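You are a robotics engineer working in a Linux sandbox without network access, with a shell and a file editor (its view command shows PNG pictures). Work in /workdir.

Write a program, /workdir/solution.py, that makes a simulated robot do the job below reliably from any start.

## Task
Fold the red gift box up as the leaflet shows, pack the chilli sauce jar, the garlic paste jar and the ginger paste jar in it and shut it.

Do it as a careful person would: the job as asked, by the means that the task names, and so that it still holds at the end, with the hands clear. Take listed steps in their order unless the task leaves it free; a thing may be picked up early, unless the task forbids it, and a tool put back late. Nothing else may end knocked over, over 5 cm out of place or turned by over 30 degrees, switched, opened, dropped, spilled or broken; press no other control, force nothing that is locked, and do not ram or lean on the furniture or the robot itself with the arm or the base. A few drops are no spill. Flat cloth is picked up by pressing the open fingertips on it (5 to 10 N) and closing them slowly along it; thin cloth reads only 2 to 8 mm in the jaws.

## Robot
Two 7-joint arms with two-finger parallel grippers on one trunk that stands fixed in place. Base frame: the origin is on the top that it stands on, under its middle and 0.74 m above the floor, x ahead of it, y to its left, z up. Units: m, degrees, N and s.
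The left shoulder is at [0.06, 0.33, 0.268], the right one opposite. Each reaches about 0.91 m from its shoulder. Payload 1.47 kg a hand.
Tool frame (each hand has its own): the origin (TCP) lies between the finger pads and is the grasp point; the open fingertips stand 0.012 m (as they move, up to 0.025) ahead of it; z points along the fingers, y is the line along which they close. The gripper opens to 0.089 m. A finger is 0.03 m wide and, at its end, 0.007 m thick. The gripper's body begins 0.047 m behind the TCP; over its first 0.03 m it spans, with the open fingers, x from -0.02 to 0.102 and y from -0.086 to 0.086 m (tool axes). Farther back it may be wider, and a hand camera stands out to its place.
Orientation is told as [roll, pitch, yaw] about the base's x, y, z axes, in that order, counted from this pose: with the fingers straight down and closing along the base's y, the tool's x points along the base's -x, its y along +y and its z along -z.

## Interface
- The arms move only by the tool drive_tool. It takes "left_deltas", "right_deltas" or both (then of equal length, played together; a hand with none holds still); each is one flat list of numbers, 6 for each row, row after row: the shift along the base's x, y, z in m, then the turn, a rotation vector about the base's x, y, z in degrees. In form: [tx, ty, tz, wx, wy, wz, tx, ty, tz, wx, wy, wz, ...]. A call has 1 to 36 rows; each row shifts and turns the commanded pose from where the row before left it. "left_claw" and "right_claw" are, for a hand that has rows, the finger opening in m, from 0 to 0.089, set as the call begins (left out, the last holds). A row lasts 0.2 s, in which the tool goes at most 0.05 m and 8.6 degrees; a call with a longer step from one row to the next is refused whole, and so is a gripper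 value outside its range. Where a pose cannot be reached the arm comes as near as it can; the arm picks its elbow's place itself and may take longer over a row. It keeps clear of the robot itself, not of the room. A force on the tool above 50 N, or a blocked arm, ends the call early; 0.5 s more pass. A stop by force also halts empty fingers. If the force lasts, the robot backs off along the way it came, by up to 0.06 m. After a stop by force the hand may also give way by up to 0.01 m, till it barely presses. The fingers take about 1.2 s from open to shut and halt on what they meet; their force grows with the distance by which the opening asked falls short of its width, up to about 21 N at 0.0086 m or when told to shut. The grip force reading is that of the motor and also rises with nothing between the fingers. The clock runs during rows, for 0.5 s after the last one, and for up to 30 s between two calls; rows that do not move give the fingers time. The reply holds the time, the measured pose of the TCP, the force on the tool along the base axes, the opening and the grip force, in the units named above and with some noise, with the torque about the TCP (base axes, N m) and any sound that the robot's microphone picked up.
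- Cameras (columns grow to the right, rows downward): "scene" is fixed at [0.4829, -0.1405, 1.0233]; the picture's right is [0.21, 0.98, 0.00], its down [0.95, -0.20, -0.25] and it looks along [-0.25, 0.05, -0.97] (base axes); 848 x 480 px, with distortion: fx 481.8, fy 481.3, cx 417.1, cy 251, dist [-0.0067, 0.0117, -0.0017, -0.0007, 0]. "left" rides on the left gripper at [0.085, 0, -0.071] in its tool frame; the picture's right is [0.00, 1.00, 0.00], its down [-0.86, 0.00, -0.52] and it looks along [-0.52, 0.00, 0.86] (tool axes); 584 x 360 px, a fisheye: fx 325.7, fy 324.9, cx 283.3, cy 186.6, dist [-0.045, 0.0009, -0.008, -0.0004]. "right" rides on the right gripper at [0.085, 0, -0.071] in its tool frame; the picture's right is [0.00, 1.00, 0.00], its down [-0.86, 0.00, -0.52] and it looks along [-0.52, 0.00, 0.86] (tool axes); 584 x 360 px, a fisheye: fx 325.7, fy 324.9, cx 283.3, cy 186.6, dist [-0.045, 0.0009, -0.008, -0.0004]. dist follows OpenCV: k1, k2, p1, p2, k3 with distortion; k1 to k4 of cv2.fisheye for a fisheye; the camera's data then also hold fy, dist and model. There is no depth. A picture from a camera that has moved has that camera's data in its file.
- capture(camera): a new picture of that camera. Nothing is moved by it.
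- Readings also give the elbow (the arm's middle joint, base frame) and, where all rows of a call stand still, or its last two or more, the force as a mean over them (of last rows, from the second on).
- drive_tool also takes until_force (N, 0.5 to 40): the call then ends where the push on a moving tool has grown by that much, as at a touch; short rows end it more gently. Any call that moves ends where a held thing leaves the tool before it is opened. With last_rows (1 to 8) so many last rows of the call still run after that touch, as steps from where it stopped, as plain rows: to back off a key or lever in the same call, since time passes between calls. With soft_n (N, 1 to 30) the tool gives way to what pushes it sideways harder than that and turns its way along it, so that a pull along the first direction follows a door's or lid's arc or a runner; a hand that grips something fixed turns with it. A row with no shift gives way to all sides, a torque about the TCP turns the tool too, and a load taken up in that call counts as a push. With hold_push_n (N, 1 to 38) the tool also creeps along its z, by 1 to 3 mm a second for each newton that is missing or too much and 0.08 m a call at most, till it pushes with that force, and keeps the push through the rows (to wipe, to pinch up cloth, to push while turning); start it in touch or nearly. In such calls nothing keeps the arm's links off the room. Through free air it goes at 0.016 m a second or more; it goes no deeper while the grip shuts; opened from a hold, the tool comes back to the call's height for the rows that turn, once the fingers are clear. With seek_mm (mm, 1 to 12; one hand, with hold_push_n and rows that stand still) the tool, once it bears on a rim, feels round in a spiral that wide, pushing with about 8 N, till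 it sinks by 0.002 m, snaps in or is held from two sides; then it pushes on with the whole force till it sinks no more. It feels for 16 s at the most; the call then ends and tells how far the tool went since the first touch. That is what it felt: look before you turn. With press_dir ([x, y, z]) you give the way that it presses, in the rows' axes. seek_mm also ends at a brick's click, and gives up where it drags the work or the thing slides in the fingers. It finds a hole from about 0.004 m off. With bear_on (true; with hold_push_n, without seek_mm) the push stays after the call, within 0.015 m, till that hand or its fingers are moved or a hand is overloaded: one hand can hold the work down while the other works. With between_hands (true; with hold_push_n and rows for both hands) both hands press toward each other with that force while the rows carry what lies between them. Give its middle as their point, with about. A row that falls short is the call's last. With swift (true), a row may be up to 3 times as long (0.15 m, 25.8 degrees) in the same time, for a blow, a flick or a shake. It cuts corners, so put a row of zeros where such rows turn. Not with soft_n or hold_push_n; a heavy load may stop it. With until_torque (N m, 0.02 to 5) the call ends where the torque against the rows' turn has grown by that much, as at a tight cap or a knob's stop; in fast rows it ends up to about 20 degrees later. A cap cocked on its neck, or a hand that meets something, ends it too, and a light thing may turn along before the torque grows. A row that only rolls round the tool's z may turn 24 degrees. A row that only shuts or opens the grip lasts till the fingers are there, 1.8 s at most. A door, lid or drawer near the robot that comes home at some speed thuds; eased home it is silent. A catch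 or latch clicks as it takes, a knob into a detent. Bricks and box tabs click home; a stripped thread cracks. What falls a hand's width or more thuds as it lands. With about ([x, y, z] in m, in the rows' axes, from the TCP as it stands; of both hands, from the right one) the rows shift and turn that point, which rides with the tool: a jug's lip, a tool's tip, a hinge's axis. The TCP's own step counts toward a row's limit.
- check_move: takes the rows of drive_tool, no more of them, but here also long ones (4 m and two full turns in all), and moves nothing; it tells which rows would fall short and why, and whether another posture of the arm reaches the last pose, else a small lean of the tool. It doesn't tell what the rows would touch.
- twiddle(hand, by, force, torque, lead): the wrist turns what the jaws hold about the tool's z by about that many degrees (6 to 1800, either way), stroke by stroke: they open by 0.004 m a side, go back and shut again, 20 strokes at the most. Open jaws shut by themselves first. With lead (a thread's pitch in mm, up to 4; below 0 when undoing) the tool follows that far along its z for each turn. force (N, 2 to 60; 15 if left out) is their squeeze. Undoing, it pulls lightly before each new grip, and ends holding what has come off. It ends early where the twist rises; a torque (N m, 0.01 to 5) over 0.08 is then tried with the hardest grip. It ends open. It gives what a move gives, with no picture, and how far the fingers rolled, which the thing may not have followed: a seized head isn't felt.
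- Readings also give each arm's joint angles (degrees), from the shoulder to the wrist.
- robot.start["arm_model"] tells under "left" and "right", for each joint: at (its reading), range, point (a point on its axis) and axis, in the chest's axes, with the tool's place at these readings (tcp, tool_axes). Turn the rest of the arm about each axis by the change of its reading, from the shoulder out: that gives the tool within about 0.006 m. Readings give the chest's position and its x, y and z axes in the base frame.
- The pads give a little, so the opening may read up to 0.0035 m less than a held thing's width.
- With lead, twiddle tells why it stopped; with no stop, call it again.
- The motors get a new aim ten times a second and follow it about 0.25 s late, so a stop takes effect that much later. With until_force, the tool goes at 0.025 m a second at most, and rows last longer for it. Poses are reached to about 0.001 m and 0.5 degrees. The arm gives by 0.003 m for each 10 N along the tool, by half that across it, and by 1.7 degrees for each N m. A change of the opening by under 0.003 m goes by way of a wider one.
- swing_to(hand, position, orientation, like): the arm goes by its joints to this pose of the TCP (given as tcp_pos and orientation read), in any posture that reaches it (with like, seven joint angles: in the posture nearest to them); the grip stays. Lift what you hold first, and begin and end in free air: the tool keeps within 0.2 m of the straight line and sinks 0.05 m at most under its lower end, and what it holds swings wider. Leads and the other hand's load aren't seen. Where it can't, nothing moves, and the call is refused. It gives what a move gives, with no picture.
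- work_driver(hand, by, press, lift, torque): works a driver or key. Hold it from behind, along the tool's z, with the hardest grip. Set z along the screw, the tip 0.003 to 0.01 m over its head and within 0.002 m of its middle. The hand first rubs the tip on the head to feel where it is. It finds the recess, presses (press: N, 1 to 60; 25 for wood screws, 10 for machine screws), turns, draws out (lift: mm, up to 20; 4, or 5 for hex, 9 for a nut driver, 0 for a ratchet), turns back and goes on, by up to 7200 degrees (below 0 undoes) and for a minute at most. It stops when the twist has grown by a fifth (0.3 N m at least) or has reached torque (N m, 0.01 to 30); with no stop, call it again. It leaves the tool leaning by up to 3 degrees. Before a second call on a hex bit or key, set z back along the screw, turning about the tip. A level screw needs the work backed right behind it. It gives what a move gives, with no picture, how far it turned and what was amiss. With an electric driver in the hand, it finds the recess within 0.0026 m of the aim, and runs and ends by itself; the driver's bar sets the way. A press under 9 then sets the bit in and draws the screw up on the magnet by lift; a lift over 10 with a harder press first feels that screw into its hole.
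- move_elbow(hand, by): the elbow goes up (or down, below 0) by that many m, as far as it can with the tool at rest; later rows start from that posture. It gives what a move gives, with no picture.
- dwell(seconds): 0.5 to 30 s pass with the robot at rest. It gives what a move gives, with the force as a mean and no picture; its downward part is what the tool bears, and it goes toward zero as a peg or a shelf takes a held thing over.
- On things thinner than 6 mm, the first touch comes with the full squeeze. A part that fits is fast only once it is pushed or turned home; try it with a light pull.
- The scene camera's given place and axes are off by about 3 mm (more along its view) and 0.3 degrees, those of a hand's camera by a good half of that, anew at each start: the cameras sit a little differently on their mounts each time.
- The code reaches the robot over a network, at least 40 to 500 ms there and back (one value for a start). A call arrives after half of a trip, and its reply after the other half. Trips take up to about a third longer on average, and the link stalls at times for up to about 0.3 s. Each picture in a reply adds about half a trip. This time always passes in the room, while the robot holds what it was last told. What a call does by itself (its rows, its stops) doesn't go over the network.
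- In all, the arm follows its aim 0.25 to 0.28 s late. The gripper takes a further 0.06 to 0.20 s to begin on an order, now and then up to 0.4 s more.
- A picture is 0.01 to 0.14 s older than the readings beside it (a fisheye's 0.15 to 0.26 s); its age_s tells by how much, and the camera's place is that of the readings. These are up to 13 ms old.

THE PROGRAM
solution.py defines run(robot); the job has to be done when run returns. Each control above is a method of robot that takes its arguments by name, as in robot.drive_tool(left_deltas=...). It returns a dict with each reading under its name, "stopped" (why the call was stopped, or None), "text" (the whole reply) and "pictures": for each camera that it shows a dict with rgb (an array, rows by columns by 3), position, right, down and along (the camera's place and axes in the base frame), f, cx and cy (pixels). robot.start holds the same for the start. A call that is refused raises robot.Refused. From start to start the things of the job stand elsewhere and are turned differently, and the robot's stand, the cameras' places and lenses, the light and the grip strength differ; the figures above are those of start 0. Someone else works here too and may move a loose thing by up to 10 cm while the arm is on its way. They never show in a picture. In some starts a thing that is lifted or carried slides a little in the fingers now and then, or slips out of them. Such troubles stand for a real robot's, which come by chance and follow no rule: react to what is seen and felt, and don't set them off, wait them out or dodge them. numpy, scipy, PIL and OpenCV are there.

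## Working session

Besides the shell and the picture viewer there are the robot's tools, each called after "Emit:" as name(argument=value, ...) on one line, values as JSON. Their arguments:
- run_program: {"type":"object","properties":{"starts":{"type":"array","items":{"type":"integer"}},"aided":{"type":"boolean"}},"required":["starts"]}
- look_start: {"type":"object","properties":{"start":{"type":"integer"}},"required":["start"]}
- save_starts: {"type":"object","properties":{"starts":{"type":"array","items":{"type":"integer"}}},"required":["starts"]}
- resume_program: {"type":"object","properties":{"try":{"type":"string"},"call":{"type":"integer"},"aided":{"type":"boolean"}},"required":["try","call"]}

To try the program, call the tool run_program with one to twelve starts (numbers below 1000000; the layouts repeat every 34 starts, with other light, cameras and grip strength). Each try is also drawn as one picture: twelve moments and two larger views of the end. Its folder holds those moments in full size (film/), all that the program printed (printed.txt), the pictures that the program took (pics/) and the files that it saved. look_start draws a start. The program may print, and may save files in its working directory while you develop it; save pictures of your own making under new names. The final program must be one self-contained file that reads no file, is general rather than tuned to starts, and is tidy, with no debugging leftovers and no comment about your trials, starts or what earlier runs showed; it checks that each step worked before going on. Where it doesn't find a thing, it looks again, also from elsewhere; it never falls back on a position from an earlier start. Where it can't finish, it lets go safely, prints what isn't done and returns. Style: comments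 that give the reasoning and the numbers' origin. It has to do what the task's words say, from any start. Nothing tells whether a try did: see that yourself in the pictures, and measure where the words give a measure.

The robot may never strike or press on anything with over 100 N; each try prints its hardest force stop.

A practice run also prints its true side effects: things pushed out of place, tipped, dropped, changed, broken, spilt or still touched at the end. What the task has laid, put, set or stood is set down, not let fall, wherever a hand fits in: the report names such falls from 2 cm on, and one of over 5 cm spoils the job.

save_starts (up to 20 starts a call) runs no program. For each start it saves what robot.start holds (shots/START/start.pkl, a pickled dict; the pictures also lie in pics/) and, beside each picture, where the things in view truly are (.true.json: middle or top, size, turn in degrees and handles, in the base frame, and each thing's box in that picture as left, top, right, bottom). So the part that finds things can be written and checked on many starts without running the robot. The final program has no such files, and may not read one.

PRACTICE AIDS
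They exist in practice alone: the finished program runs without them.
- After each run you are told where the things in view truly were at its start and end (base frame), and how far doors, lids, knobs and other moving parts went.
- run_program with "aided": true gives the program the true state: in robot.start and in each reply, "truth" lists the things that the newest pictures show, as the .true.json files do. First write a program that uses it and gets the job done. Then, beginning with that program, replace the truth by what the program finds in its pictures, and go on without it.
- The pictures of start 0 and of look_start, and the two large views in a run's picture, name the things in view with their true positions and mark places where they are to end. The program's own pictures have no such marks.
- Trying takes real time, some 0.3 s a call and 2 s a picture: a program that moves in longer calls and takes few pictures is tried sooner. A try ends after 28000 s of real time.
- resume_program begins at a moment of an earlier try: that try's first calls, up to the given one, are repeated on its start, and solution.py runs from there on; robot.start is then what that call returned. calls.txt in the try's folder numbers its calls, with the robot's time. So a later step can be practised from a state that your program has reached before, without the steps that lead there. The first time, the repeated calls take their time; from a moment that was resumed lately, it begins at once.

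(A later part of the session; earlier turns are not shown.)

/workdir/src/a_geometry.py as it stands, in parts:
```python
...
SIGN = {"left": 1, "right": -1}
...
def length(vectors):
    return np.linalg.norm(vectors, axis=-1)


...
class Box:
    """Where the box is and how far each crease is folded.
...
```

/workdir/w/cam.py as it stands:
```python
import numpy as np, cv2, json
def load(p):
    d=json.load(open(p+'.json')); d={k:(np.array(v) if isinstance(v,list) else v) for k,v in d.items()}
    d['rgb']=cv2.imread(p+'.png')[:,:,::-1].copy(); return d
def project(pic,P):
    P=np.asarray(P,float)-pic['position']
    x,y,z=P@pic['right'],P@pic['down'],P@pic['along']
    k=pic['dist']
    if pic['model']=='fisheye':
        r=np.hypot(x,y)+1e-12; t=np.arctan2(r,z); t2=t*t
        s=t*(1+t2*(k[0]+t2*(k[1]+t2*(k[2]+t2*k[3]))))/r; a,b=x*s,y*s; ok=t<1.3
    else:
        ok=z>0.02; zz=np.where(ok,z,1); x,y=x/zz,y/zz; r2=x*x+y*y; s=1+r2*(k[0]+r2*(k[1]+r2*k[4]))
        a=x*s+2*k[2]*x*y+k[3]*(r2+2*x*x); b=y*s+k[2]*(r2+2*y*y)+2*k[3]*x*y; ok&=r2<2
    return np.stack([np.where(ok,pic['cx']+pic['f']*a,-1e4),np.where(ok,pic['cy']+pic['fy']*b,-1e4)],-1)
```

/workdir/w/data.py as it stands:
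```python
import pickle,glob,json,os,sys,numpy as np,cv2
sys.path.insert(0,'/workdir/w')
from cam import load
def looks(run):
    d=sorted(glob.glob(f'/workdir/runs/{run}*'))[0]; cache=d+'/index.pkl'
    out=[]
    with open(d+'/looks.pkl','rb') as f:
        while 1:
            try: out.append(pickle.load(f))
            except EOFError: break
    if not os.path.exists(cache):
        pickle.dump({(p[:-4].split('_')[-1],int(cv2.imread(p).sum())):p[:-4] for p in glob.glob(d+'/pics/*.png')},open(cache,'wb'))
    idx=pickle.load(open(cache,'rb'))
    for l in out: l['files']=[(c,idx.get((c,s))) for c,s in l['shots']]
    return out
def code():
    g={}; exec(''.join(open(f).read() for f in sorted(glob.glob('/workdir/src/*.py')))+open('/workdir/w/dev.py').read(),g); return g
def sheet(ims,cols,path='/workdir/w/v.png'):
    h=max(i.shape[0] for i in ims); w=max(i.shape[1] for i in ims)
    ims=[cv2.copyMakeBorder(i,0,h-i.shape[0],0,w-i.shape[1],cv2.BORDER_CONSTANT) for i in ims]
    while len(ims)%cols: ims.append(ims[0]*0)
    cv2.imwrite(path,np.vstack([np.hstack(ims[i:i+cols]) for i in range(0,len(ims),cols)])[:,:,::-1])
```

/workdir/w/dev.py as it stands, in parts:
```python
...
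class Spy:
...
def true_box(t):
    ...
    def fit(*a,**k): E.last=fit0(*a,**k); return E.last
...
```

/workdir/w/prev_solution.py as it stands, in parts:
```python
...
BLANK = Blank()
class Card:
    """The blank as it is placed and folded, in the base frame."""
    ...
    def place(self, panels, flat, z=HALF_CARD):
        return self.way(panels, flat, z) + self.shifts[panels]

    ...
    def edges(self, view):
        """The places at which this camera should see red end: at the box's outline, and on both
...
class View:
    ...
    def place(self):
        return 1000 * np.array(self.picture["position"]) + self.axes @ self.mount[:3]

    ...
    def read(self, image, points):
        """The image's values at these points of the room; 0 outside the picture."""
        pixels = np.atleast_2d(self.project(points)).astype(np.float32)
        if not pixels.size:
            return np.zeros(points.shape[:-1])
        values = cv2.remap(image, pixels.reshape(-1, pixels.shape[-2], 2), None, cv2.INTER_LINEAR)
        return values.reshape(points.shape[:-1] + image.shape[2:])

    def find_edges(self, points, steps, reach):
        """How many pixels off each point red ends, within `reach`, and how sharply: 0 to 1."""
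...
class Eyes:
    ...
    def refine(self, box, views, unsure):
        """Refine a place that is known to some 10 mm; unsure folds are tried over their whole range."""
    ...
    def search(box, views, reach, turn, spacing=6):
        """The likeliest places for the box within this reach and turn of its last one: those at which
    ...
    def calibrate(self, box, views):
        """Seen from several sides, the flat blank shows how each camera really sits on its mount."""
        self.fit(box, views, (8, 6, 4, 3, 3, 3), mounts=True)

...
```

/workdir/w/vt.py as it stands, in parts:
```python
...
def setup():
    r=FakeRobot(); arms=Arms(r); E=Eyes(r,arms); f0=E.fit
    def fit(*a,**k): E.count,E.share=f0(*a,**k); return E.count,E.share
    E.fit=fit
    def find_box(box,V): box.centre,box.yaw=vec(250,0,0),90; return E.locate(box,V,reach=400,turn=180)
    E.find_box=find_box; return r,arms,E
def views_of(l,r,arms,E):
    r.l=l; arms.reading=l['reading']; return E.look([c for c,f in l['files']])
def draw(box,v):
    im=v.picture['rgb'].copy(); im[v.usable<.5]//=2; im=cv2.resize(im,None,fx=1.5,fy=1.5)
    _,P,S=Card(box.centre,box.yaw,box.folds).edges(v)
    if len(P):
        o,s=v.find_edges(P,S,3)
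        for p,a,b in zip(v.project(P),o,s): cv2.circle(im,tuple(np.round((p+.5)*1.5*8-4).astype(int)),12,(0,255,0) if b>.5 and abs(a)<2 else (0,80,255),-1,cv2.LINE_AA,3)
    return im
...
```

```bash
cd /workdir; cat src/b_arms.py src/d_bench.py src/g_job.py
```

```text
# ------------------------------------------------------------------------------------------------
# The arms
# ------------------------------------------------------------------------------------------------

FINGERS_DOWN = np.diag([-1.0, 1.0, -1.0])  # the tool's axes at orientation [0, 0, 0]
MAX_ROWS = 36
# Joint angles with the hand over the table's front. The last joint is near its middle, and the left
# elbow is turned inward by the third one, since a wall may stand only 200 beside that shoulder.
POSTURE = {"left": [-8, -11, 30, 121, 13, 82, 27], "right": [22, -10, 2, 122, 9, 81, 31]}


def as_rows(steps):
    return [float(x) for step in steps for x in (*step[:3] / 1000, *step[3:])]


class Arms:
    """Moves by poses instead of by rows, and keeps the latest readings."""

    def __init__(self, robot):
        self.robot = robot
        self.reading = robot.start
        self.clicks = 0
        self.jaws = {hand: self.width(hand) for hand in SIGN}  # the openings last asked for
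        # Rows count from the commanded pose, which under load is not the measured one.
        self.aim = {hand: self.pose(hand) for hand in SIGN}

    def note(self, reply):
        self.reading = reply
        self.clicks += sum(line.count("click") for line in reply["text"].splitlines()
                           if line.startswith("heard"))

    def pose(self, hand):
        turn = Rotation.from_euler("xyz", self.reading[hand + "_orientation"], degrees=True)
        return Pose(1000 * np.array(self.reading[hand + "_tcp_pos"]), turn.as_matrix() @ FINGERS_DOWN)

    def joints(self, hand):
        return np.array(self.reading[hand + "_joint angles"])

    def force(self, hand):
        return np.array(self.reading.get(hand + "_mean force", self.reading[hand + "_wrist_force"]))

    def width(self, hand):
        return 1000 * self.reading[hand + "_width"]

    def go(self, hand, *poses, jaws=None, **options):
        """Move one hand through poses; see move()."""
        return self.move({hand: list(poses) or [self.aim[hand]]},
                         jaws={} if jaws is None else {hand: jaws}, **options)

    def move(self, paths, jaws=None, step=30, hold=0, touch=None, carrying=False):
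        """Move the hands together through their poses, `step` mm a row at most.

        `hold` still rows follow, for the fingers or for a steady force reading. With `touch` the
        move ends where the push has grown by that much; returns whether it ran to its end.
        """
        legs = max(map(len, paths.values()))
        paths = {hand: path + path[-1:] * (legs - len(path)) for hand, path in paths.items()}
        rows, leg_of_row = self.cut_into_rows(paths, step, hold)
        self.jaws.update(jaws or {})
        options = {hand + "_claw": float(width) / 1000 for hand, width in (jaws or {}).items()}
        if touch:
            options["until_force"] = touch
        for first in range(0, len(leg_of_row), MAX_ROWS):
            deltas = {hand + "_deltas": as_rows(rows[hand][first:first + MAX_ROWS]) for hand in paths}
            self.note(self.robot.drive_tool(**deltas, **options))
            stopped = self.reading["stopped"]
            short = next((line for line in self.reading["text"].splitlines() if "hand out of reach" in line), None)
            if not stopped and not short:
                continue
            row = re.search(r"row (\d+)", stopped or short)
            leg = leg_of_row[min(first + (int(row[1]) - 1 if row else 0), len(leg_of_row) - 1)]
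            rest = {hand: path[leg:] for hand, path in paths.items()}
            if not stopped:
                self.aim.update({hand: self.pose(hand) for hand in paths})
                miss = max(length(self.aim[hand].place - path[-1].place) for hand, path in paths.items())
                if miss < 8:
                    return True
                if "robot's body" in short and self.raise_elbow(short.split()[0]):
                    return self.move(rest, jaws, step, hold, touch, carrying)
                raise Trouble(f"a hand fell {miss:.0f} mm short")
            # A stop sets the aims of both hands to where they are, so a pin has to be put back.
            pins = {hand: [aim] for hand, aim in self.aim.items()
                    if hand not in paths and length(aim.place - self.pose(hand).place) > 3}
            self.aim = {hand: self.pose(hand) for hand in SIGN}
            if "held thing" in stopped and not carrying:
                if pins:
                    self.move(pins, step=2)
                # Card that brushes both fingers and leaves them counts as a held thing, too. The move
                # goes on, unless it was a hard push: that would be built up again on top of what is left.
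                if any(length(self.force(hand)) > 15 for hand in paths):
                    return True
                return self.move(rest, jaws, step, hold, touch)
            if touch and "held thing" not in stopped:
                return False
            raise Trouble(stopped)
        self.aim.update({hand: path[-1] for hand, path in paths.items()})
        return True

    def raise_elbow(self, hand):
        """A tightly folded arm with a low elbow meets its own base. Returns whether the elbow moved."""
        before = self.joints(hand)
        self.note(self.robot.move_elbow(hand=hand, by=0.03))
        return not self.reading["stopped"] and length(self.joints(hand) - before) > 4

    def move_both(self, pairs, **options):
        """Like move(), with a pose for either hand at each stage."""
        return self.move({hand: [pair[hand] for pair in pairs] for hand in SIGN}, **options)

    def cut_into_rows(self, paths, step, hold):
        rows, leg_of_row = {hand: [] for hand in paths}, []
        for leg in range(max(map(len, paths.values()))):
            steps = {hand: (path[leg - 1] if leg else self.aim[hand]).step_to(path[leg])
                     for hand, path in paths.items()}
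            count = int(np.ceil(max(max(length(s[:3]) / step, length(s[3:]) / 7, 0.5)
                                    for s in steps.values()) - 1e-6))
            for hand in paths:
                rows[hand] += [steps[hand] / count] * count
            leg_of_row += [leg] * count
        for hand in paths:
            rows[hand] += [np.zeros(6)] * hold
        return rows, leg_of_row + leg_of_row[-1:] * hold

    def settle(self, hands=SIGN, tolerance=2.5):
        """In free air, mend any offset that a stop or the arm's own error has left in the aims."""
        wanted = {hand: [self.aim[hand]] for hand in hands
                  if length(self.aim[hand].place - self.pose(hand).place) > tolerance}
        if wanted:
            self.aim.update({hand: self.pose(hand) for hand in wanted})
            self.move(wanted, hold=2)

    def swing(self, hand, pose):
        """Go by the joints, into the arm's usual posture."""
        orientation = Rotation.from_matrix(pose.axes @ FINGERS_DOWN).as_euler("xyz", degrees=True)
        self.note(self.robot.swing_to(hand=hand, position=(pose.place / 1000).tolist(),
                                      orientation=orientation.tolist(), like=POSTURE[hand]))
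        self.aim[hand] = self.pose(hand) if self.reading["stopped"] else pose

    def skeleton(self, hand, angles):
        """A point on each joint's axis, the axes, and the tool's pose at these joint angles."""
        model = self.robot.start["arm_model"][hand]
        turn, shift, points, axes = np.eye(3), 1000 * vec(*self.reading["chest position"]), [], []
        for point, axis, angle in zip(1000 * np.array(model["point"]), np.array(model["axis"]), angles - model["at"]):
            points.append(turn @ point + shift)
            axes.append(turn @ axis)
            turn = turn @ rotation(axis * angle)
            shift = points[-1] - turn @ point
        tool = Pose(turn @ (1000 * vec(*model["tcp"])) + shift, turn @ np.array(model["tool_axes"]).T)
        return np.array(points), np.array(axes), tool

    def elbows(self, hand, poses):
        """How far the elbow is bent, and how far to the left it reaches, all along a way. The robot
        takes the least joint motion for each small step, and so does this."""
        angles = self.joints(hand)
        for pose in poses:
            for share in (1 / 4, 1 / 3, 1 / 2, 1, 1):
                points, axes, tool = self.skeleton(hand, angles)
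                # The forearm's end is a drum on the elbow's axis, 58 in radius and 130 out.
                yield angles[3], points[3, 1] + 130 * abs(axes[3, 1]) + 58 * length(axes[3, [0, 2]])
                slopes = np.hstack([np.radians(np.cross(axes, tool.place - points)), axes]).T
                angles = angles + np.linalg.lstsq(slopes, share * tool.step_to(pose), rcond=None)[0]

    def can_follow(self, hand, poses, wall):
        """Whether the arm gets through these poses without meeting its limits, the robot or the wall.
        At the elbow's end, 181, the arm swings it far aside, and on the left that is the wall."""
        if hand == "left" and any(bend > 180 or left > wall - 8 for bend, left in self.elbows(hand, poses)):
            return False
        steps = [a.step_to(b) for a, b in zip([self.aim[hand]] + poses, poses)]
        try:
            verdict = self.robot.check_move(**{hand + "_deltas": as_rows(steps)})
        except self.robot.Refused:
            return False
        return "fall short" not in verdict["text"]

    def press(self, hand, wanted):
        """Build up a push on the card by small steps, till the force on the tool is `wanted`.

        Card slides on the table once the sideways force passes 0.4 of the downward one, so the
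        sideways part is kept in proportion all the way. The arm gives by 0.1 to 0.5 mm for each
        newton, depending on its posture, so the gain adapts.
        """
        gain, missing = 0.17, 0.0
        for _ in range(18):
            force = self.force(hand)
            error = wanted - force
            if length(error[:2]) < 0.15 * wanted[2] and -0.35 < error[2] / wanted[2] < 0.1:
                break
            if missing * error[2] < -20:
                gain = max(0.05, gain / 2)
            elif missing * error[2] > 0 and abs(missing - error[2]) < 4:
                gain = min(0.35, gain * 1.3)
            missing = error[2]
            error[:2] = wanted[:2] * min(1, force[2] / wanted[2]) - force[:2]
            error[2] = np.clip(error[2], -7, 7 if length(error[:2]) < 2 + 0.2 * force[2] else 1)
            self.go(hand, self.aim[hand].shifted(-gain * error * [0.6, 0.6, 1]), step=2, hold=2)
        if self.force(hand)[2] < 0.6 * wanted[2]:
            raise Trouble("the card could not be held down")

    def pinch(self, hand, least, most, what):
        self.go(hand, jaws=0, hold=6)
        if not least < self.width(hand) < most:
            raise Trouble(f"the {what} is not in the jaws")


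# ------------------------------------------------------------------------------------------------
# What all steps share
# ------------------------------------------------------------------------------------------------

WRIST = 247  # from the TCP back to the wrist
ANYWHERE = 400  # a search that reaches this far covers the table


class Stance(NamedTuple):
    """A hand with level jaws; its camera lies towards `azimuth`, and its wrist leans that way."""
    x: float
    y: float
    z: float
    azimuth: float
    tilt: float

    @property
    def pose(self):
        way = heading(self.azimuth)
        return Pose(vec(self.x, self.y, self.z), tool_axes(way * sin(self.tilt) + UP * cos(self.tilt), way))

    def at(self, z):
        return self._replace(z=z)

    def polar(self, hand):
        """The wrist's distance and bearing from the shoulder, height, twist of the hand, tilt."""
        wrist = vec(self.x, self.y) + WRIST * sin(self.tilt) * heading(self.azimuth)[:2] - SHOULDER[hand]
        bearing = np.degrees(np.arctan2(wrist[1], wrist[0]))
        return vec(length(wrist), bearing, self.z, wrap(self.azimuth - bearing), self.tilt)


def orbit(hand, first, last):
    """A way round the shoulder. A straight one could fold the arm up or wind up its last joint."""
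    first, last = first.polar(hand), last.polar(hand)
    stances = []
    for radius, bearing, z, twist, tilt in between(first, last, 1 + int(max(abs(last - first) / [90, 18, 90, 45, 20]))):
        x, y = SHOULDER[hand] + (radius * heading(bearing) - WRIST * sin(tilt) * heading(bearing + twist))[:2]
        stances.append(Stance(x, y, z, bearing + twist, tilt))
    return stances


def watching(hand):
    """In front of the box and clear of it, with all of it in the hand's camera."""
    return Stance(385, 150 * SIGN[hand], 255, 10 * SIGN[hand], 15)


def aside(hand):
    """Out of the other hand's way, and looking at the table on the hand's own side."""
    return Stance(385, 315 * SIGN[hand], 255, 10 * SIGN[hand], 15)


def across(hand):
    """Over the middle, looking between the arms."""
    return Stance(290, 30 * SIGN[hand], 300, -120 * SIGN[hand], -8)


def outward(hand):
    """Looking behind the hand's own arm."""
    return Stance(270, 375 * SIGN[hand], 270, -35 * SIGN[hand], -5)


class Bench:
    """The arms, the cameras and what is known about the things."""

    def __init__(self, robot):
        self.arms = Arms(robot)
        self.eyes = Eyes(robot, self.arms)
        self.box = None
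        self.views = []
        self.latched = set()  # the sides whose tabs have clicked

    def stand_back(self):
        self.arms.move({hand: [watching(hand).pose] for hand in SIGN}, hold=2)
        for hand in SIGN:  # an elbow wanders off as the hand goes its rounds
            if abs(self.arms.joints(hand)[2] - POSTURE[hand][2]) > 10:
                self.arms.swing(hand, watching(hand).pose)
        self.arms.settle()

    def look(self, unsure=()):
        """Bring the box's place up to date, and the folds named as unsure."""
        self.views = self.eyes.look()
        return self.eyes.locate(self.box, self.views, unsure)

    def watch(self, unsure=()):
        self.stand_back()
        if not (self.look(unsure) or self.eyes.locate(self.box, self.look_around([across]), unsure, ANYWHERE, 180)):
            raise Unfinished("the box is not to be seen")

    def look_around(self, lookouts, enough=lambda views: False):
        """Add pictures from either side to the last ones, and from these lookouts till there are enough."""
        self.arms.move({hand: [aside(hand).pose] for hand in SIGN}, jaws=dict.fromkeys(SIGN, 89), hold=4)
        views = self.views + self.eyes.look()
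        for lookout in lookouts:
            for hand in SIGN:
                if not enough(views):
                    self.arms.go(hand, *[stance.pose for stance in orbit(hand, aside(hand), lookout(hand))], hold=2)
                    views += self.eyes.look([hand])
                    self.arms.go(hand, *[stance.pose for stance in orbit(hand, lookout(hand), aside(hand))])
        self.stand_back()
        return views

    def check_box_is_still_there(self):
        """A last look from close by, as someone may have moved the box while the hand was coming."""
        if self.eyes.has_moved(self.box, self.eyes.look()):
            raise Trouble("the box has been moved")

    def get_clear(self):
        """Let go of the card and draw both hands back along their fingers."""
        for hand in SIGN:
            pose = self.arms.pose(hand)
            if pose.place[2] > 200 and pose.place[0] > 300:
                continue
            width = self.arms.width(hand)
            try:
                if width > 40 and self.arms.jaws[hand] == 0:  # a jar is never let fall
                    self.arms.go(hand, pose.shifted(UP * (30 - pose.place[2])), step=5, touch=4)
                    pose, width = self.arms.pose(hand), 56
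                self.arms.go(hand, self.arms.aim[hand].drawn_back(2), jaws=max(width, 28) if width > 1 else 0, hold=4)
                self.arms.go(hand, pose.drawn_back(90), step=10)
                place, axes = self.arms.aim[hand]
                self.arms.go(hand, Pose(vec(place[0], place[1], max(place[2], 170)), axes), step=20)
            except Trouble as trouble:
                print(f"while getting clear: {trouble}")


# ------------------------------------------------------------------------------------------------
# The job
# ------------------------------------------------------------------------------------------------

def in_notch(box, hand, end, tilt, inward, z=0.0):
    """Shut fingers in the corner between the side flap and the back (end = 1) or front (-1) ear.
    The camera points to the box's front, less `inward`; what is lower than the card stays 4 clear of it."""
    stance = Stance(0, 0, 0, box.yaw - 90 - SIGN[hand] * inward, tilt)
    axes, away = stance.pose.axes, vec(SIGN[hand], end)
    sole = np.array([(-x, y, 0) for x in (0, min(29, 3 / sin(tilt + 0.1))) for y in (-6.5, 6.5)]) @ axes.T @ box.axes
    place = away * (vec(147.3, 57.5) + 4 - (sole[:, :2] * away).min(axis=0))
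    return Stance(*box.put((*place, z), axes, NEAR_EDGE).place, stance.azimuth, tilt)


class Step(NamedTuple):
    what: str
    act: callable
    done: callable
    unsure: tuple = ()  # the folds that are measured afresh afterwards
    with_jars: bool = False
    tries: int = 4


class Job(Folding, Packing):
    blank_stays = False

    def steps(self):
        def folded(least, *names):
            return lambda: all(self.box.folds[name] >= least for name in names)

        def ears(side, end):
            names = ("back ear" + end, "front ear" + end)
            return Step("fold the ears in", lambda: self.fold_ears(side), folded(EAR_IN, *names), names)

        def side_wall(side):
            return Step("roll a side wall in", lambda: self.fold_side(side), lambda: side in self.latched)

        return [
            Step("clear the table", self.set_a_jar_aside, lambda: self.jars_stay or not self.awkward_jars(),
                 with_jars=True, tries=8),
            Step("lay the blank straight", self.slide_blank, lambda: self.blank_stays or self.box.is_at(*LIFTING_PLACE)),
            Step("raise the front wall", self.raise_front_wall, folded(FRONT_UP, "front"), ("front",), tries=5),
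            Step("raise the back wall", self.raise_back_wall, folded(30, "back"), ("back", "front")),
            Step("crease the back wall", self.overfold_back_wall, folded(68, "back"), ("back",)),
            Step("crease the front wall", self.overfold_front_wall, folded(70, "front"), ("front",)),
            ears(-1, "+"), ears(1, "-"), side_wall(-1), side_wall(1),
            Step("pack the jars", self.pack_a_jar, lambda: len(self.packed) == 3, with_jars=True, tries=10),
            Step("crease the tuck flap", self.crease_tuck_flap, folded(45, "flap"), ("flap",)),
            Step("shut the lid", self.shut_lid, self.lid_is_shut, ("lid", "flap", "wing-", "wing+")),
        ]

    def slide_blank(self):
        """Slide the flat blank to the middle. Fingertips cling to card no better than the table does,
        so they do not press on it: they stand in two opposite notches, which cages it."""
        arms = self.arms
        if not self.can_turn_blank():
            raise Unfinished("there is no room to turn the blank round")
        stages = self.box.stages_to(*LIFTING_PLACE, 9)
        cage = self.choose_cage(stages[::4])
        if not cage:  # an arm's base is in the way; the front wall is raised here and serves as a handle
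            self.blank_stays = True
            return

        def fingers(stage, z):
            return {hand: in_notch(stage, hand, *cage[hand], z[hand]).pose for hand in SIGN}

        arms.move_both([fingers(stages[0], dict.fromkeys(SIGN, z)) for z in (130, 14)],
                       jaws=dict.fromkeys(SIGN, 0), hold=2)
        arms.settle(tolerance=1.2)
        self.check_box_is_still_there()
        z = dict.fromkeys(SIGN, 1.0)
        for stage in stages[:1] * 2 + stages[1:]:
            arms.move_both([fingers(stage, z)], step=5, hold=2)
            for hand in SIGN:  # the fingertips are to skim the table; the arm gives 0.25 mm to a newton
                height = stage.place_of(arms.pose(hand), NEAR_EDGE)[2] - arms.force(hand)[2] / 4
                z[hand] -= 0.6 * (height - 0.4)
        self.box = stages[-1]
        arms.move_both([fingers(self.box, dict.fromkeys(SIGN, z)) for z in (10, 130)], step=20)

    def can_turn_blank(self):
        return abs(wrap(self.box.yaw - LIFTING_PLACE[1])) < 75

    def choose_cage(self, stages):
        """For either hand the arguments of in_notch(), such that it is at ease and clear all the way; or None."""
        def options(hand, end):
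            # Leaning forward keeps a wrist away from its shoulder. But in a front notch it turns
            # a slope to the side flap's edge, which the card can get under.
            for tilt, inward in ((0, 0), (20, 0), (30, 0), (20, 45), (30, 45)):
                way = [in_notch(stage, hand, end, tilt, inward) for stage in stages]
                radius = min(stance.polar(hand)[0] for stance in way)
                gap = self.clearance(way, self.jars, shape=SHUT_HAND)
                poses = [stance.pose for stance in [way[0].at(160)] + way]
                if radius > NEAREST_WRIST[hand] + 10 and gap > 5 and self.arms.can_follow(hand, poses, self.left_wall):
                    effort = tilt / 20 + inward / 45 + max(0, 250 - radius) / 15 + max(0, 30 - gap) / 8
                    yield effort + 4 * (end < 0 < tilt), (end, tilt, inward)

        cages = []
        for end in (-1, 1):
            best = {hand: min(options(hand, end * SIGN[hand]), default=None) for hand in SIGN}
            # A finger behind the side flap that has to swing forward has the longer lever.
            leverage = end * wrap(stages[0].yaw - stages[-1].yaw) / 5
            if all(best.values()):
                cages.append((best["left"][0] + best["right"][0] - leverage, {hand: best[hand][1] for hand in SIGN}))
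        return min(cages, key=lambda cage: cage[0])[1] if cages else None

    def lid_is_shut(self):
        """The lid is level; a wing or the flap left outside would be folded by less than 60."""
        folds = self.box.folds
        return folds["back"] + folds["lid"] > 177 and min(folds["flap"], folds["wing-"], folds["wing+"]) > 60

    def survey(self):
        """Find the blank and the jars. The flat blank also serves to calibrate the cameras."""
        for hand in SIGN:
            self.arms.swing(hand, aside(hand).pose)
        self.box = Box((250, 0), 90)
        self.stand_back()
        self.views = self.eyes.look()
        views = self.look_around([across])
        if not self.eyes.locate(self.box, views, reach=ANYWHERE, turn=180):
            raise Unfinished("the blank is not to be seen")
        self.eyes.calibrate(self.box, views)
        self.left_wall = self.eyes.find_left_wall(views)
        self.note_jars(self.eyes.find_jars(views))

    def carry_out(self, step):
        """Act and look, till the step is seen to be done."""
        if step.with_jars and (self.latched or len(self.jars) < 3):
            self.find_jars()
        troubles = 0
        for _ in range(step.tries):
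            if step.done():
                return
            try:
                step.act()
            except (Trouble, self.arms.robot.Refused) as trouble:
                print(f"{step.what}: {trouble}")
                self.get_clear()
                troubles += 1
            if step.with_jars:
                self.find_jars(thoroughly=troubles > 1)
            else:
                self.watch(step.unsure)
        if not step.done():
            raise Unfinished("it did not work in several tries")


def run(robot):
    job = Job(robot)
    to_do = job.steps()
    try:
        job.survey()
        while to_do:
            job.carry_out(to_do[0])
            to_do.pop(0)
    except (Unfinished, Trouble, robot.Refused) as reason:
        job.get_clear()
        print(f"Stopped: {reason}. Not done: {'; '.join(step.what for step in to_do)}.")
        return
    print("The box is folded, packed with the three jars and shut.")
```

```bash
cd /workdir; cat src/f_packing.py; sed -n 112,152p src/c_eyes.py; cat w/vt.py; cat w/vs.py
```

```text
# ------------------------------------------------------------------------------------------------
# The jars
# ------------------------------------------------------------------------------------------------

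GRIP_HEIGHT = 34  # of the TCP: the pads take the jar's upper two thirds
HOVER = 82  # of the TCP for the last look: the fingertips are then just over the lid
CARRYING_HEIGHTS = (46, 95, 130)  # the lowest leaves 12 under the jar, so that a slip does no harm
OPEN_JAWS = 70
ROW_V = -9  # here the open hand just clears the upright lid
ROW_END = 56  # u of the outer jars; the lid's wings will come down at 86
PACKING_TILTS = (0, 10, -10)  # with more, the hand's camera would meet the box's walls
ALL_TILTS = (0, 10, -10, 15, 20, -20, 28, 35)  # with more, it would meet the table
# From the shoulder. The elbow is at its end at 206; any nearer takes room beside the arm.
NEAREST_WRIST = {"left": 215, "right": 185}
# The arms' bases and their flanges, the post, its foot and its bracket: (x, y), radius, height.
ROBOT_COLUMNS = [(place, *size) for place in SHOULDER.values() for size in ((52, 350), (66, 14))]
ROBOT_COLUMNS += [(vec(-30, 0), 40, 900), (vec(-15, 0), 52, 130), (vec(30, 0), 30, 130)]
WORK_WIDTH = 330  # nearer to the middle than this, a jar is in the way of the blank or the hands
# Beside the work and in easy reach; x = 268 is the farthest at which a jar surely stands on the table.
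SPARE_PLACES = ((268, 345), (200, 345), (255, 415), (268, 380), (205, 385), (195, 440), (268, 485), (215, 500))


def hand_points(width):
    """Points all over a hand with this opening, in tool axes."""
    links = np.interp(width, [0, 89], [50, 86])
    blocks = [((-22, 22), (-52, 52), (-77, -47)), ((-37, 37), (-52, 52), (-160, -77)),
              ((-50, 50), (-50, 50), (-290, -160)), ((-55, -30), (-16, 16), (-120, -73)),
              ((75, 110), (-18, 18), (-98, -60)), ((-18, 18), (-links, links), (-55, -32))]
    blocks += [((-16, 16), (s * width / 2, s * (width / 2 + 13)), (-32, 22)) for s in (1, -1)]
    grids = [np.meshgrid(*[np.linspace(a, b, 2 + int(abs(b - a) / 22)) for a, b in block]) for block in blocks]
    return np.vstack([np.stack(grid, -1).reshape(-1, 3) for grid in grids])


OPEN_HAND, SHUT_HAND = hand_points(OPEN_JAWS), hand_points(0)


def gap_to_cylinder(points, centre, radius, height):
    return np.maximum(length(points[:, :2] - centre) - radius, points[:, 2] - height)


def gap_to_block(points, low, high):
    return np.maximum(low - points, points - high).max(axis=1)


class Packing(Bench):
    """Finds the jars, sets them out of the blank's way, and later puts them in the box."""

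    def __init__(self, robot):
        super().__init__(robot)
        self.jars = []  # (x, y) of those outside the box
        self.packed = []  # (u, v) of those in it
        self.failed_grips = []
        self.jars_stay = False
        self.left_wall, self.right_end = 530.0, -440.0

    def note_jars(self, places):
        """Sort what the cameras found; the table reaches at least as far as the jars stand."""
        put_in, self.jars, self.packed = self.packed, [], []
        for place in places:
            u, v, _ = self.box.axes.T @ (vec(*place, 0) - self.box.centre)
            if self.latched and abs(u) < 75 and abs(v) < 40:
                self.packed.append(vec(u * self.box.side, v))
            else:
                self.jars.append(place)
                self.right_end = min(self.right_end, place[1])
        # A jar that was put in and is not seen now may well be hidden; its slot is not free.
        unseen = [jar for jar in put_in if all(length(jar - other) > 30 for other in self.packed)]
        self.packed += unseen[:3 - len(places)]

    def find_jars(self, thoroughly=False):
        def enough(views):
            return not thoroughly and len(self.eyes.find_jars(views)) == 3

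        self.watch()
        views = self.views if enough(self.views) else self.look_around([across, outward], enough)
        self.note_jars(self.eyes.find_jars(views))

    # --- planning --------------------------------------------------------------------------------

    def clearance(self, stances, jars, carrying=False, shape=OPEN_HAND):
        """The least gap between the hand and what stands about."""
        points = [pose.place + shape @ pose.axes.T for pose in (s.pose for s in stances)]
        if carrying:
            points += [vec(s.x, s.y, s.z - GRIP_HEIGHT) + [JAR_RADIUS * heading(a) for a in range(0, 360, 45)]
                       for s in stances]
        points = np.vstack(points)
        # The leaflet leans back from a line at least 80 behind the robot's middle, and behind any jar.
        leaflet = np.where(abs(points[:, 1]) < 380, -80, -150)
        for x, y in self.jars:
            leaflet = np.where(abs(points[:, 1] - y) < 130, np.minimum(leaflet, x - JAR_RADIUS - 10), leaflet)
        gaps = [self.left_wall - 8 - points[:, 1], points[:, 0] - np.maximum(leaflet - points[:, 2] / 3, -200)]
        gaps += [gap_to_cylinder(points, centre, radius, height) for centre, radius, height in ROBOT_COLUMNS]
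        gaps += [gap_to_cylinder(points, jar, JAR_RADIUS, JAR_HEIGHT) for jar in jars]
        if self.latched:
            local = (points - self.box.centre) @ self.box.axes
            gaps += [gap_to_block(local, vec(-100, -62, 0), vec(100, 62, 69)),
                     gap_to_block(local, vec(-145, 58, 0), vec(145, 88, 240))]
        return min(gap.min() for gap in gaps)

    def grips(self, hand, place, jars, tilts):
        """Stances on a jar at this place, the easiest first."""
        rated = []
        for tilt in tilts:
            for azimuth in range(0, 360, 15):
                stance = Stance(*place, GRIP_HEIGHT, azimuth, tilt)
                radius, _, _, twist, _ = stance.polar(hand)
                if not NEAREST_WRIST[hand] < radius < 620 or abs(twist) > 160:  # the last joint ends at 175
                    continue
                gap = self.clearance([stance], jars)
                if gap > 5:
                    failures = sum(length(vec(*stance) - other) < 25 for other in self.failed_grips)
                    rated.append((abs(tilt) / 10 + (twist / 70) ** 2 + max(0, 235 - radius) / 15
                                  + max(0, 30 - gap) / 8 + 3 * failures, stance))
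        return [stance for _, stance in sorted(rated)]

    def free_way(self, hand, first, last, jars, heights, carrying=False):
        """From one stance to another at the lowest of these heights that is free, or None."""
        for z in heights:
            way = [first.at(max(z, first.z))]
            way += orbit(hand, way[0], last.at(max(z, last.z))) + [last]
            fine = [Stance(*s) for a, b in zip(way, way[1:-1])
                    for s in between(a._replace(azimuth=b.azimuth + wrap(a.azimuth - b.azimuth)), b, 3)]
            if self.clearance(fine, jars, carrying) > 3:
                return way
        return None

    def plan(self, jar, tilts, ways_on):
        """The hand, its way to the jar and its way on with it. ways_on(hand, grip, other jars)
        yields the latter to choose from."""
        def can_follow(way):
            return self.arms.can_follow(hand, [stance.pose for stance in way], self.left_wall)

        others = [other for other in self.jars if other is not jar]
        for hand in sorted(SIGN, key=lambda hand: -SIGN[hand] * jar[1]):
            for grip in self.grips(hand, jar, others, tilts)[:30]:
                way_to = self.free_way(hand, aside(hand), grip.at(HOVER), self.jars, (130, 200, 275))
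                if not way_to or not can_follow(way_to + [grip]):
                    continue
                for way_on in ways_on(hand, grip, others):
                    if way_on and can_follow(way_to + [grip] + way_on + [way_on[-1].at(135)]):
                        return hand, way_to, way_on
        return None

    def in_the_way(self, place):
        """Whether the blank would sweep over this place on its way to the middle, or be worked there."""
        box = self.box
        if self.latched:
            return False
        outline = np.vstack([edge_points(panel.outline, 20)[0] for panel in PANELS.values()])
        for stage in box.stages_to(*LIFTING_PLACE, 10) + Box(*LIFTING_PLACE).stages_to((BACK_WALL_X, 40), 90, 4):
            if length(stage.centre[:2] + outline @ stage.axes[:2, :2].T - place).min() < JAR_RADIUS + 14:
                return True
        return abs(place[1]) < WORK_WIDTH

    def ways_to_a_spare_place(self, hand, grip, others):
        for x, y in SPARE_PLACES:
            place = vec(x, y * SIGN[hand])
            if (place[1] < self.right_end or self.in_the_way(place)
                    or any(length(place - other) < 66 for other in others)
                    or not self.grips(hand, place, others, PACKING_TILTS)):
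                continue
            for last in self.grips(hand, place, others, [grip.tilt])[:2]:
                yield self.free_way(hand, grip, last, others, CARRYING_HEIGHTS, carrying=True)

    def ways_into_the_box(self, hand, grip, others):
        """Low along the table, up beside the box and in over its side wall; the camera points inward."""
        box, sign = self.box, SIGN[hand]
        box.face(1)

        def stance(u, v, z):
            return Stance(*box.point((u, v, z)), box.yaw + 90 + 90 * sign, grip.tilt)

        beside = stance(190 * sign, -40, GRIP_HEIGHT + 12)
        way = self.free_way(hand, grip, beside, others, CARRYING_HEIGHTS, carrying=True)
        for u in self.free_slots(sign) if way else ():
            yield way[:-1] + [beside.at(118), stance(u, ROW_V - 12, 118), stance(u, ROW_V, 85),
                              stance(u, ROW_V, GRIP_HEIGHT + 3)]

    def free_slots(self, sign):
        """The row's ends are filled first; the last jar goes where it has the most room."""
        def room(u):
            return min((length(vec(u, ROW_V) - other) for other in self.packed), default=np.inf)

        slots = [sign * ROW_END, -sign * ROW_END] if len(self.packed) < 2 else [max(range(-60, 61), key=room)]
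        return [u for u in slots if room(u) > 2 * JAR_RADIUS + 1]

    # --- doing -----------------------------------------------------------------------------------

    def move_jar(self, jar, tilts, ways_on):
        """Returns False if there is no way to do it."""
        arms = self.arms
        for hand in SIGN:
            arms.swing(hand, aside(hand).pose)
        plan = self.plan(jar, tilts, ways_on)
        if not plan:
            return False
        hand, way_to, way_on = plan
        try:
            arms.go(hand, *[s.pose for s in way_to], jaws=OPEN_JAWS, hold=2)
            arms.settle([hand], 1.5)
            grip = self.take_jar(hand, way_to[-1])
        except Trouble:
            self.failed_grips.append(way_to[-1].at(GRIP_HEIGHT))
            arms.go(hand, jaws=OPEN_JAWS, hold=3)
            arms.go(hand, *[s.pose for s in way_to[self.nearest(hand, way_to)::-1]])
            raise
        try:
            arms.go(hand, *[s.pose for s in way_on[:-1]], step=25, hold=2, carrying=True)
            arms.settle([hand], 1.5)
            self.set_jar_down(hand, way_on[-1])
        except Trouble:
            self.abandon_jar(hand, [grip] + way_on[:-1])
            raise
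        u, v, _ = self.box.place_of(arms.pose(hand), TCP)
        if ways_on == self.ways_into_the_box:
            self.packed.append(vec(u, v))
        self.leave_jar(hand, way_on[-1])
        return True

    def nearest(self, hand, way):
        """How far along its way the hand has come."""
        return int(np.argmin([length(s.pose.place - self.arms.pose(hand).place) for s in way]))

    def take_jar(self, hand, hover):
        """Look once more from just above, as the jar may have been moved meanwhile."""
        places = self.eyes.find_jars(self.eyes.look([hand]), near=vec(hover.x, hover.y))
        if not places or length(places[0] - (hover.x, hover.y)) > 14:
            raise Trouble("the jar is no longer where it was")
        grip = Stance(*places[0], GRIP_HEIGHT, hover.azimuth, hover.tilt)
        if not self.arms.go(hand, grip.at(HOVER - 8).pose, grip.pose, step=5, touch=6):
            raise Trouble("a finger landed on the jar")
        self.arms.pinch(hand, 2 * JAR_RADIUS - 4, 2 * JAR_RADIUS + 3, "jar")
        return grip

    def set_jar_down(self, hand, stance):
        """Go down till the jar stands; it may have slid down in the fingers."""
        arms = self.arms
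        if arms.width(hand) < 2 * JAR_RADIUS - 6:
            raise Trouble("the jar has slipped out")
        if arms.go(hand, stance.at(stance.z + 5).pose, step=5, touch=4, carrying=True):
            arms.go(hand, stance.at(stance.z - 1.5).pose, step=1.5, touch=2.5, carrying=True)
        if arms.pose(hand).place[2] > stance.z + 26:
            raise Trouble("the jar has met something on its way down")

    def leave_jar(self, hand, stance):
        arms = self.arms
        arms.go(hand, jaws=56, hold=4)
        arms.go(hand, stance.at(135).pose, step=20)
        way = self.free_way(hand, stance.at(135), watching(hand), [], (135, 200, 275))
        arms.go(hand, *[s.pose for s in way or [stance._replace(x=stance.x + 50, z=170), watching(hand)]])

    def abandon_jar(self, hand, way):
        """If the jar is still held, go back the way the hand came and stand it where it was."""
        arms = self.arms
        nearest = self.nearest(hand, way)
        if arms.width(hand) < 2 * JAR_RADIUS - 6:
            arms.go(hand, arms.aim[hand].shifted(UP * max(0, 135 - arms.aim[hand].place[2])), step=20)
            self.leave_jar(hand, way[nearest])
            return
        arms.go(hand, *[s.pose for s in way[max(nearest - 1, 0):0:-1]], step=25)
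        self.set_jar_down(hand, way[0])
        self.leave_jar(hand, way[0])

    def awkward_jars(self):
        """Those in the way, and those that an upright hand cannot take; the outermost first."""
        def awkward(jar):
            others = [other for other in self.jars if other is not jar]
            hand = "left" if jar[1] > 0 else "right"
            return self.in_the_way(jar) or not self.grips(hand, jar, others, PACKING_TILTS)

        return sorted(filter(awkward, self.jars), key=lambda jar: -jar[0])

    def set_a_jar_aside(self):
        jars = self.awkward_jars()
        if any(self.move_jar(jar, ALL_TILTS, self.ways_to_a_spare_place) for jar in jars):
            return
        if any(self.in_the_way(jar) and jar[0] > 0 for jar in jars):
            raise Trouble("no way was found to set a jar aside")
        self.jars_stay = True  # there is more room for it once the blank is folded

    def pack_a_jar(self):
        jars = sorted(self.jars, key=lambda jar: -jar[0])
        for tilts, ways_on in ((PACKING_TILTS, self.ways_into_the_box), (ALL_TILTS, self.ways_to_a_spare_place)):
            for jar in jars:
                if self.move_jar(jar, tilts, ways_on):
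                    return
        raise Trouble("no way was found to pack a jar")


        self.camera, self.picture, self.mount = camera, picture, mount
        self.colours = np.log(cv2.GaussianBlur(picture["rgb"].astype(np.float32), (0, 0), 0.6) + 6)
        self.redness = self.colours[..., 0] - self.colours[..., 1]
        blind = (picture["rgb"].max(axis=2) < 3).astype(np.uint8)  # beyond the lens's circle
        for corners in hidden_by:
            cv2.fillConvexPoly(blind, cv2.convexHull(self.project(corners).astype(np.int32)), 1)
        self.usable = 1 - cv2.dilate(blind, np.ones((7, 7), np.uint8)).astype(np.float32)

    @property
    def place(self):
        return 1000 * np.array(self.picture["position"]) + self.axes @ self.mount[:3]

    @property
    def axes(self):
        return np.column_stack([self.picture[k] for k in ("right", "down", "along")]) @ rotation(self.mount[3:])

    def project(self, points):
        picture, k = self.picture, self.picture["dist"]
        x, y, z = np.moveaxis((points - self.place) @ self.axes, -1, 0)
        radius = np.hypot(x, y) + 1e-9
        angle = np.minimum(np.arctan2(radius, z), 1.35)
        if picture["model"] == "fisheye":
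            a, b = (angle * np.polyval([*k[::-1], 1], angle ** 2) * c / radius for c in (x, y))
        else:
            x, y = (np.tan(np.minimum(angle, 1)) * c / radius for c in (x, y))
            r2 = x * x + y * y
            scale = np.polyval([k[4], k[1], k[0], 1], r2)
            a = x * scale + 2 * k[2] * x * y + k[3] * (r2 + 2 * x * x)
            b = y * scale + 2 * k[3] * x * y + k[2] * (r2 + 2 * y * y)
        return np.stack([picture["cx"] + picture["f"] * a, picture["cy"] + picture["fy"] * b], axis=-1)

    def read(self, image, points):
        """The image's values at these points of the room; 0 outside the picture."""
        pixels = np.atleast_2d(self.project(points)).astype(np.float32)
        if not pixels.size:
            return np.zeros(points.shape[:-1])
        values = cv2.remap(image, pixels.reshape(-1, pixels.shape[-2], 2), None, cv2.INTER_LINEAR)
        return values.reshape(points.shape[:-1] + image.shape[2:])

    def find_edges(self, points, steps, reach):
        """How many pixels off each point red ends, within `reach`, and how sharply: 0 to 1."""
# offline vision test on recorded looks: vt.py RUN [draw indexes]
import sys,time; sys.path.insert(0,'/workdir/w')
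from data import *
g=code(); globals().update({k:v for k,v in g.items() if not k.startswith('__')})
class FakeRobot:
    def __init__(s): s.start=pickle.load(open('/workdir/shots/0/start.pkl','rb'))
    def capture(s,camera): return {'pictures':{camera:load(dict(s.l['files'])[camera])}}
def setup():
    r=FakeRobot(); arms=Arms(r); E=Eyes(r,arms); f0=E.fit
    def fit(*a,**k): E.count,E.share=f0(*a,**k); return E.count,E.share
    E.fit=fit
    def find_box(box,V): box.centre,box.yaw=vec(250,0,0),90; return E.locate(box,V,reach=400,turn=180)
    E.find_box=find_box; return r,arms,E
def views_of(l,r,arms,E):
    r.l=l; arms.reading=l['reading']; return E.look([c for c,f in l['files']])
def draw(box,v):
    im=v.picture['rgb'].copy(); im[v.usable<.5]//=2; im=cv2.resize(im,None,fx=1.5,fy=1.5)
    _,P,S=Card(box.centre,box.yaw,box.folds).edges(v)
    if len(P):
        o,s=v.find_edges(P,S,3)
        for p,a,b in zip(v.project(P),o,s): cv2.circle(im,tuple(np.round((p+.5)*1.5*8-4).astype(int)),12,(0,255,0) if b>.5 and abs(a)<2 else (0,80,255),-1,cv2.LINE_AA,3)
    return im
UNS={'1':('front',),'2':('back','front'),'3':('back',),'4':('front',),'5':('back ear-','front ear-'),'6':('back ear+','front ear+'),'10':('flap',),'11':('lid','flap','wing-','wing+')}
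if __name__=='__main__':
    r,arms,E=setup(); ims=[]; rng=np.random.default_rng(0); show=[a for a in sys.argv[2:]]; T={}
    for run in sys.argv[1].split(','):
        L=looks(run); S=[l for l in L if l['tag']=='survey']
        if S:
            V=sum((views_of(l,r,arms,E) for l in S),[]); [T.update(l['truth']) for l in S]; c,yaw=true_box(T)
            box=Box((0,0),0); t=time.time(); ok=E.find_box(box,V); print('find',ok,(box.centre-c).round(1)[:2],round(box.yaw-yaw,2),E.count,round(E.share,2),f'{time.time()-t:.1f}s')
            E.calibrate(box,V); print('calib',(box.centre-c).round(1)[:2],round(box.yaw-yaw,2),{k:m.round(1).tolist() for k,m in E.mounts.items()})
        for i,l in enumerate(L):
            T.update(l['truth'])
            if l['tag']=='survey' or len(l['files'])<2 or not true_box(l['truth']): continue
            V=views_of(l,r,arms,E); c,yaw=true_box(l['truth']); tf=true_folds(l['truth']); watch=min(arms.pose(h).place[2] for h in SIGN)>240
            box=Box(c+np.r_[rng.normal(0,3,2),0],yaw+rng.normal(0,1.5)); box.folds.update(l['folds']); uns=UNS.get(l['tag'],()) if watch else ()
            t=time.time()
            if not watch:
                b0=Box(c,yaw); b0.folds.update(l['folds']); b1=Box(c+rng.normal(0,1,3)*[30,30,0],yaw+rng.normal(0,5)); b1.folds.update(l['folds']); mv=f"moved {E.has_moved(b0,V):d}{E.has_moved(b1,V):d}({length(b1.centre-c):.0f})"
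            ok=E.locate(box,V,uns)
            print(run[:3],i,l['tag'],'W' if watch else mv,ok,(box.centre-c).round(1)[:2],round(box.yaw-yaw,1),E.count,round(E.share,2),' '.join(f"{k}={box.folds[k]:.0f}/{tf.get(k,np.nan):.0f}" for k in box.folds if k in uns or abs(box.folds[k]-tf.get(k,np.nan))>4),f'{time.time()-t:.1f}s')
            if f'{run[:3]}:{i}' in show: ims+=[draw(box,v) for v in V[:2]]
    if ims: sheet(ims,2)
import sys; sys.path.insert(0,'/workdir/w')
from vt import *
r,arms,E=setup(); rng=np.random.default_rng(1); res={}
for run in sys.argv[1].split(','):
    L=looks(run); S=[l for l in L if l['tag']=='survey']
    if S:
        V=sum((views_of(l,r,arms,E) for l in S),[]); box=Box((0,0),0); t=time.time(); print(E.find_box(box,V),time.time()-t); E.calibrate(box,V)
    for i,l in enumerate(L):
        if l['tag']=='survey' or len(l['files'])<2 or not true_box(l['truth']): continue
        V=views_of(l,r,arms,E); c,yaw=true_box(l['truth']); watch=min(arms.pose(h).place[2] for h in SIGN)>240
        b=Box(c+rng.uniform(20,100)*heading(rng.uniform(0,360)),yaw+rng.uniform(-20,20),l['folds']); t=time.time()
        ok=E.locate(b,V,UNS.get(l['tag'],()) if watch else ()); good=ok and length(b.centre-c)<3 and abs(wrap(b.yaw-yaw))<2
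        res.setdefault('W' if watch else 'C',[]).append(good)
        if not good: print(run,i,l['tag'],'W' if watch else 'C',ok,(b.centre-c).round(),round(b.yaw-yaw),f'{time.time()-t:.1f}s')
print({k:(sum(v),len(v)) for k,v in res.items()})
```

```bash
cd /workdir; cat w/data.py; cat > w/v122.py <<'EOF'
import sys; sys.path.insert(0,'/workdir/w')
from vt import *
r,arms,E=setup(); run=sys.argv[1]
L=looks(run); S=[l for l in L if l['tag']=='survey']; T={}
V=sum((views_of(l,r,arms,E) for l in S),[]); [T.update(l['truth']) for l in S]; c,yaw=true_box(T)
print('truth',c,yaw)
box=Box((250,0),90)
for b in E.search(box,V,400,180): print('cand',b.centre.round(),round(b.yaw))
b=Box(c,yaw); cv=[v for v in V if v.camera in SIGN]
print('refine from truth',E.refine(b,cv,()),(b.centre-c).round(1),b.yaw-yaw)
card=Card(c,yaw,b.folds); F=card.place(BLANK.face_panel,BLANK.faces)
for v in V:
    u=v.read(v.usable,F)>.99; red=v.read(v.redness,F)[u]
    x,y=np.mgrid[100:280:10,-400:400:10]; P=np.stack([x,y,0*x],-1).reshape(-1,3); P=P[np.array([length(F-p).min()>40 for p in P])]
    t=v.read(v.redness,P)[v.read(v.usable,P)>.99]
    print(v.camera,u.sum(),np.percentile(red,[10,25,50,75,90]).round(2) if u.any() else None,'table',np.percentile(t,[10,50,90]).round(2))
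sheet([draw(b,v) for v in cv[:6]],2)
EOF
python3 w/v122.py 077_start122
```

```text
import pickle,glob,json,os,sys,numpy as np,cv2
sys.path.insert(0,'/workdir/w')
from cam import load
def looks(run):
    d=sorted(glob.glob(f'/workdir/runs/{run}*'))[0]; cache=d+'/index.pkl'
    out=[]
    with open(d+'/looks.pkl','rb') as f:
        while 1:
            try: out.append(pickle.load(f))
            except EOFError: break
    if not os.path.exists(cache):
        pickle.dump({(p[:-4].split('_')[-1],int(cv2.imread(p).sum())):p[:-4] for p in glob.glob(d+'/pics/*.png')},open(cache,'wb'))
    idx=pickle.load(open(cache,'rb'))
    for l in out: l['files']=[(c,idx.get((c,s))) for c,s in l['shots']]
    return out
def code():
    g={}; exec(''.join(open(f).read() for f in sorted(glob.glob('/workdir/src/*.py')))+open('/workdir/w/dev.py').read(),g); return g
def sheet(ims,cols,path='/workdir/w/v.png'):
    h=max(i.shape[0] for i in ims); w=max(i.shape[1] for i in ims)
    ims=[cv2.copyMakeBorder(i,0,h-i.shape[0],0,w-i.shape[1],cv2.BORDER_CONSTANT) for i in ims]
    while len(ims)%cols: ims.append(ims[0]*0)
    cv2.imwrite(path,np.vstack([np.hstack(ims[i:i+cols]) for i in range(0,len(ims),cols)])[:,:,::-1])
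truth [163.4 -21.    0. ] 114.99699913672112
cand [166. -24.   0.] 114
cand [160. -24.   0.] 123
cand [160. -42.   0.] 105
cand [ 124. -102.    0.] 3
cand [ 124. -120.    0.] -6
refine from truth (1016, np.float64(0.4891732283464567)) [-0.3  1.5  0. ] 0.04593529863609547
left 255 [0.1  0.59 0.64 0.67 0.69] table [0.08 0.15 0.17]
right 276 [0.49 0.63 0.66 0.68 0.7 ] table [0.12 0.16 0.21]
scene 308 [0.28 0.59 0.62 0.65 0.67] table [-0.03  0.11  0.13]
left 213 [0.35 0.63 0.65 0.67 0.7 ] table [0.08 0.14 0.17]
right 252 [0.61 0.64 0.66 0.68 0.7 ] table [0.09 0.15 0.23]
scene 308 [0.28 0.6  0.63 0.65 0.68] table [0.08 0.11 0.13]
left 154 [0.18 0.62 0.65 0.68 0.7 ] table [-0.01  0.15  0.17]
right 232 [0.58 0.63 0.66 0.69 0.7 ] table [-0.    0.14  0.16]
```

```bash
cd /workdir; cat >> w/v122.py <<'EOF'
for v in cv: 
    bb=Box(b.centre,b.yaw); print(v.camera,E.fit(bb,[v],(6,4,3,3)),(bb.centre-c).round(1))
E.calibrate(b,V); print({k:m.round(2).tolist() for k,m in E.mounts.items()}); print(E.refine(b,cv,()),(b.centre-c).round(1),b.yaw-yaw)
for v in cv:
    _,P,S=Card(b.centre,b.yaw,b.folds).edges(v); o,s=v.find_edges(P,S,3); print(v.camera,len(P),'sharp',(s>.5).mean().round(2),'near',(abs(o)<2).mean().round(2))
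sheet([draw(b,v) for v in cv[:4]],2)
EOF
python3 w/v122.py 077_start122 | tail -16
```

```text
left 154 [0.18 0.62 0.65 0.68 0.7 ] table [-0.01  0.15  0.17]
right 232 [0.58 0.63 0.66 0.69 0.7 ] table [-0.    0.14  0.16]
left (219, np.float64(0.5159817351598174)) [4.5 4.1 0. ]
right (204, np.float64(0.7401960784313726)) [-0.1  1.3  0. ]
left (194, np.float64(0.7628865979381443)) [5.6 6.7 0. ]
right (177, np.float64(0.943502824858757)) [-0.9  2.6  0. ]
left (101, np.float64(0.7623762376237624)) [ 1.8 -5.4  0. ]
right (124, np.float64(0.9032258064516129)) [-0.6 -4.2  0. ]
{'left': [1.82, 2.49, -1.33, -0.16, 0.19, 0.12], 'right': [1.37, -0.81, 3.02, 0.13, 0.04, 0.03], 'scene': [0.45, 0.09, -1.86, -0.15, 0.03, -0.01]}
(1016, np.float64(0.78248031496063)) [ 0.1 -0.5  0. ] 0.2359982104368754
left 218 sharp 0.6 near 0.94
right 206 sharp 0.75 near 0.96
left 190 sharp 0.8 near 0.97
right 177 sharp 0.97 near 0.98
left 101 sharp 0.81 near 1.0
right 124 sharp 0.93 near 0.99
```

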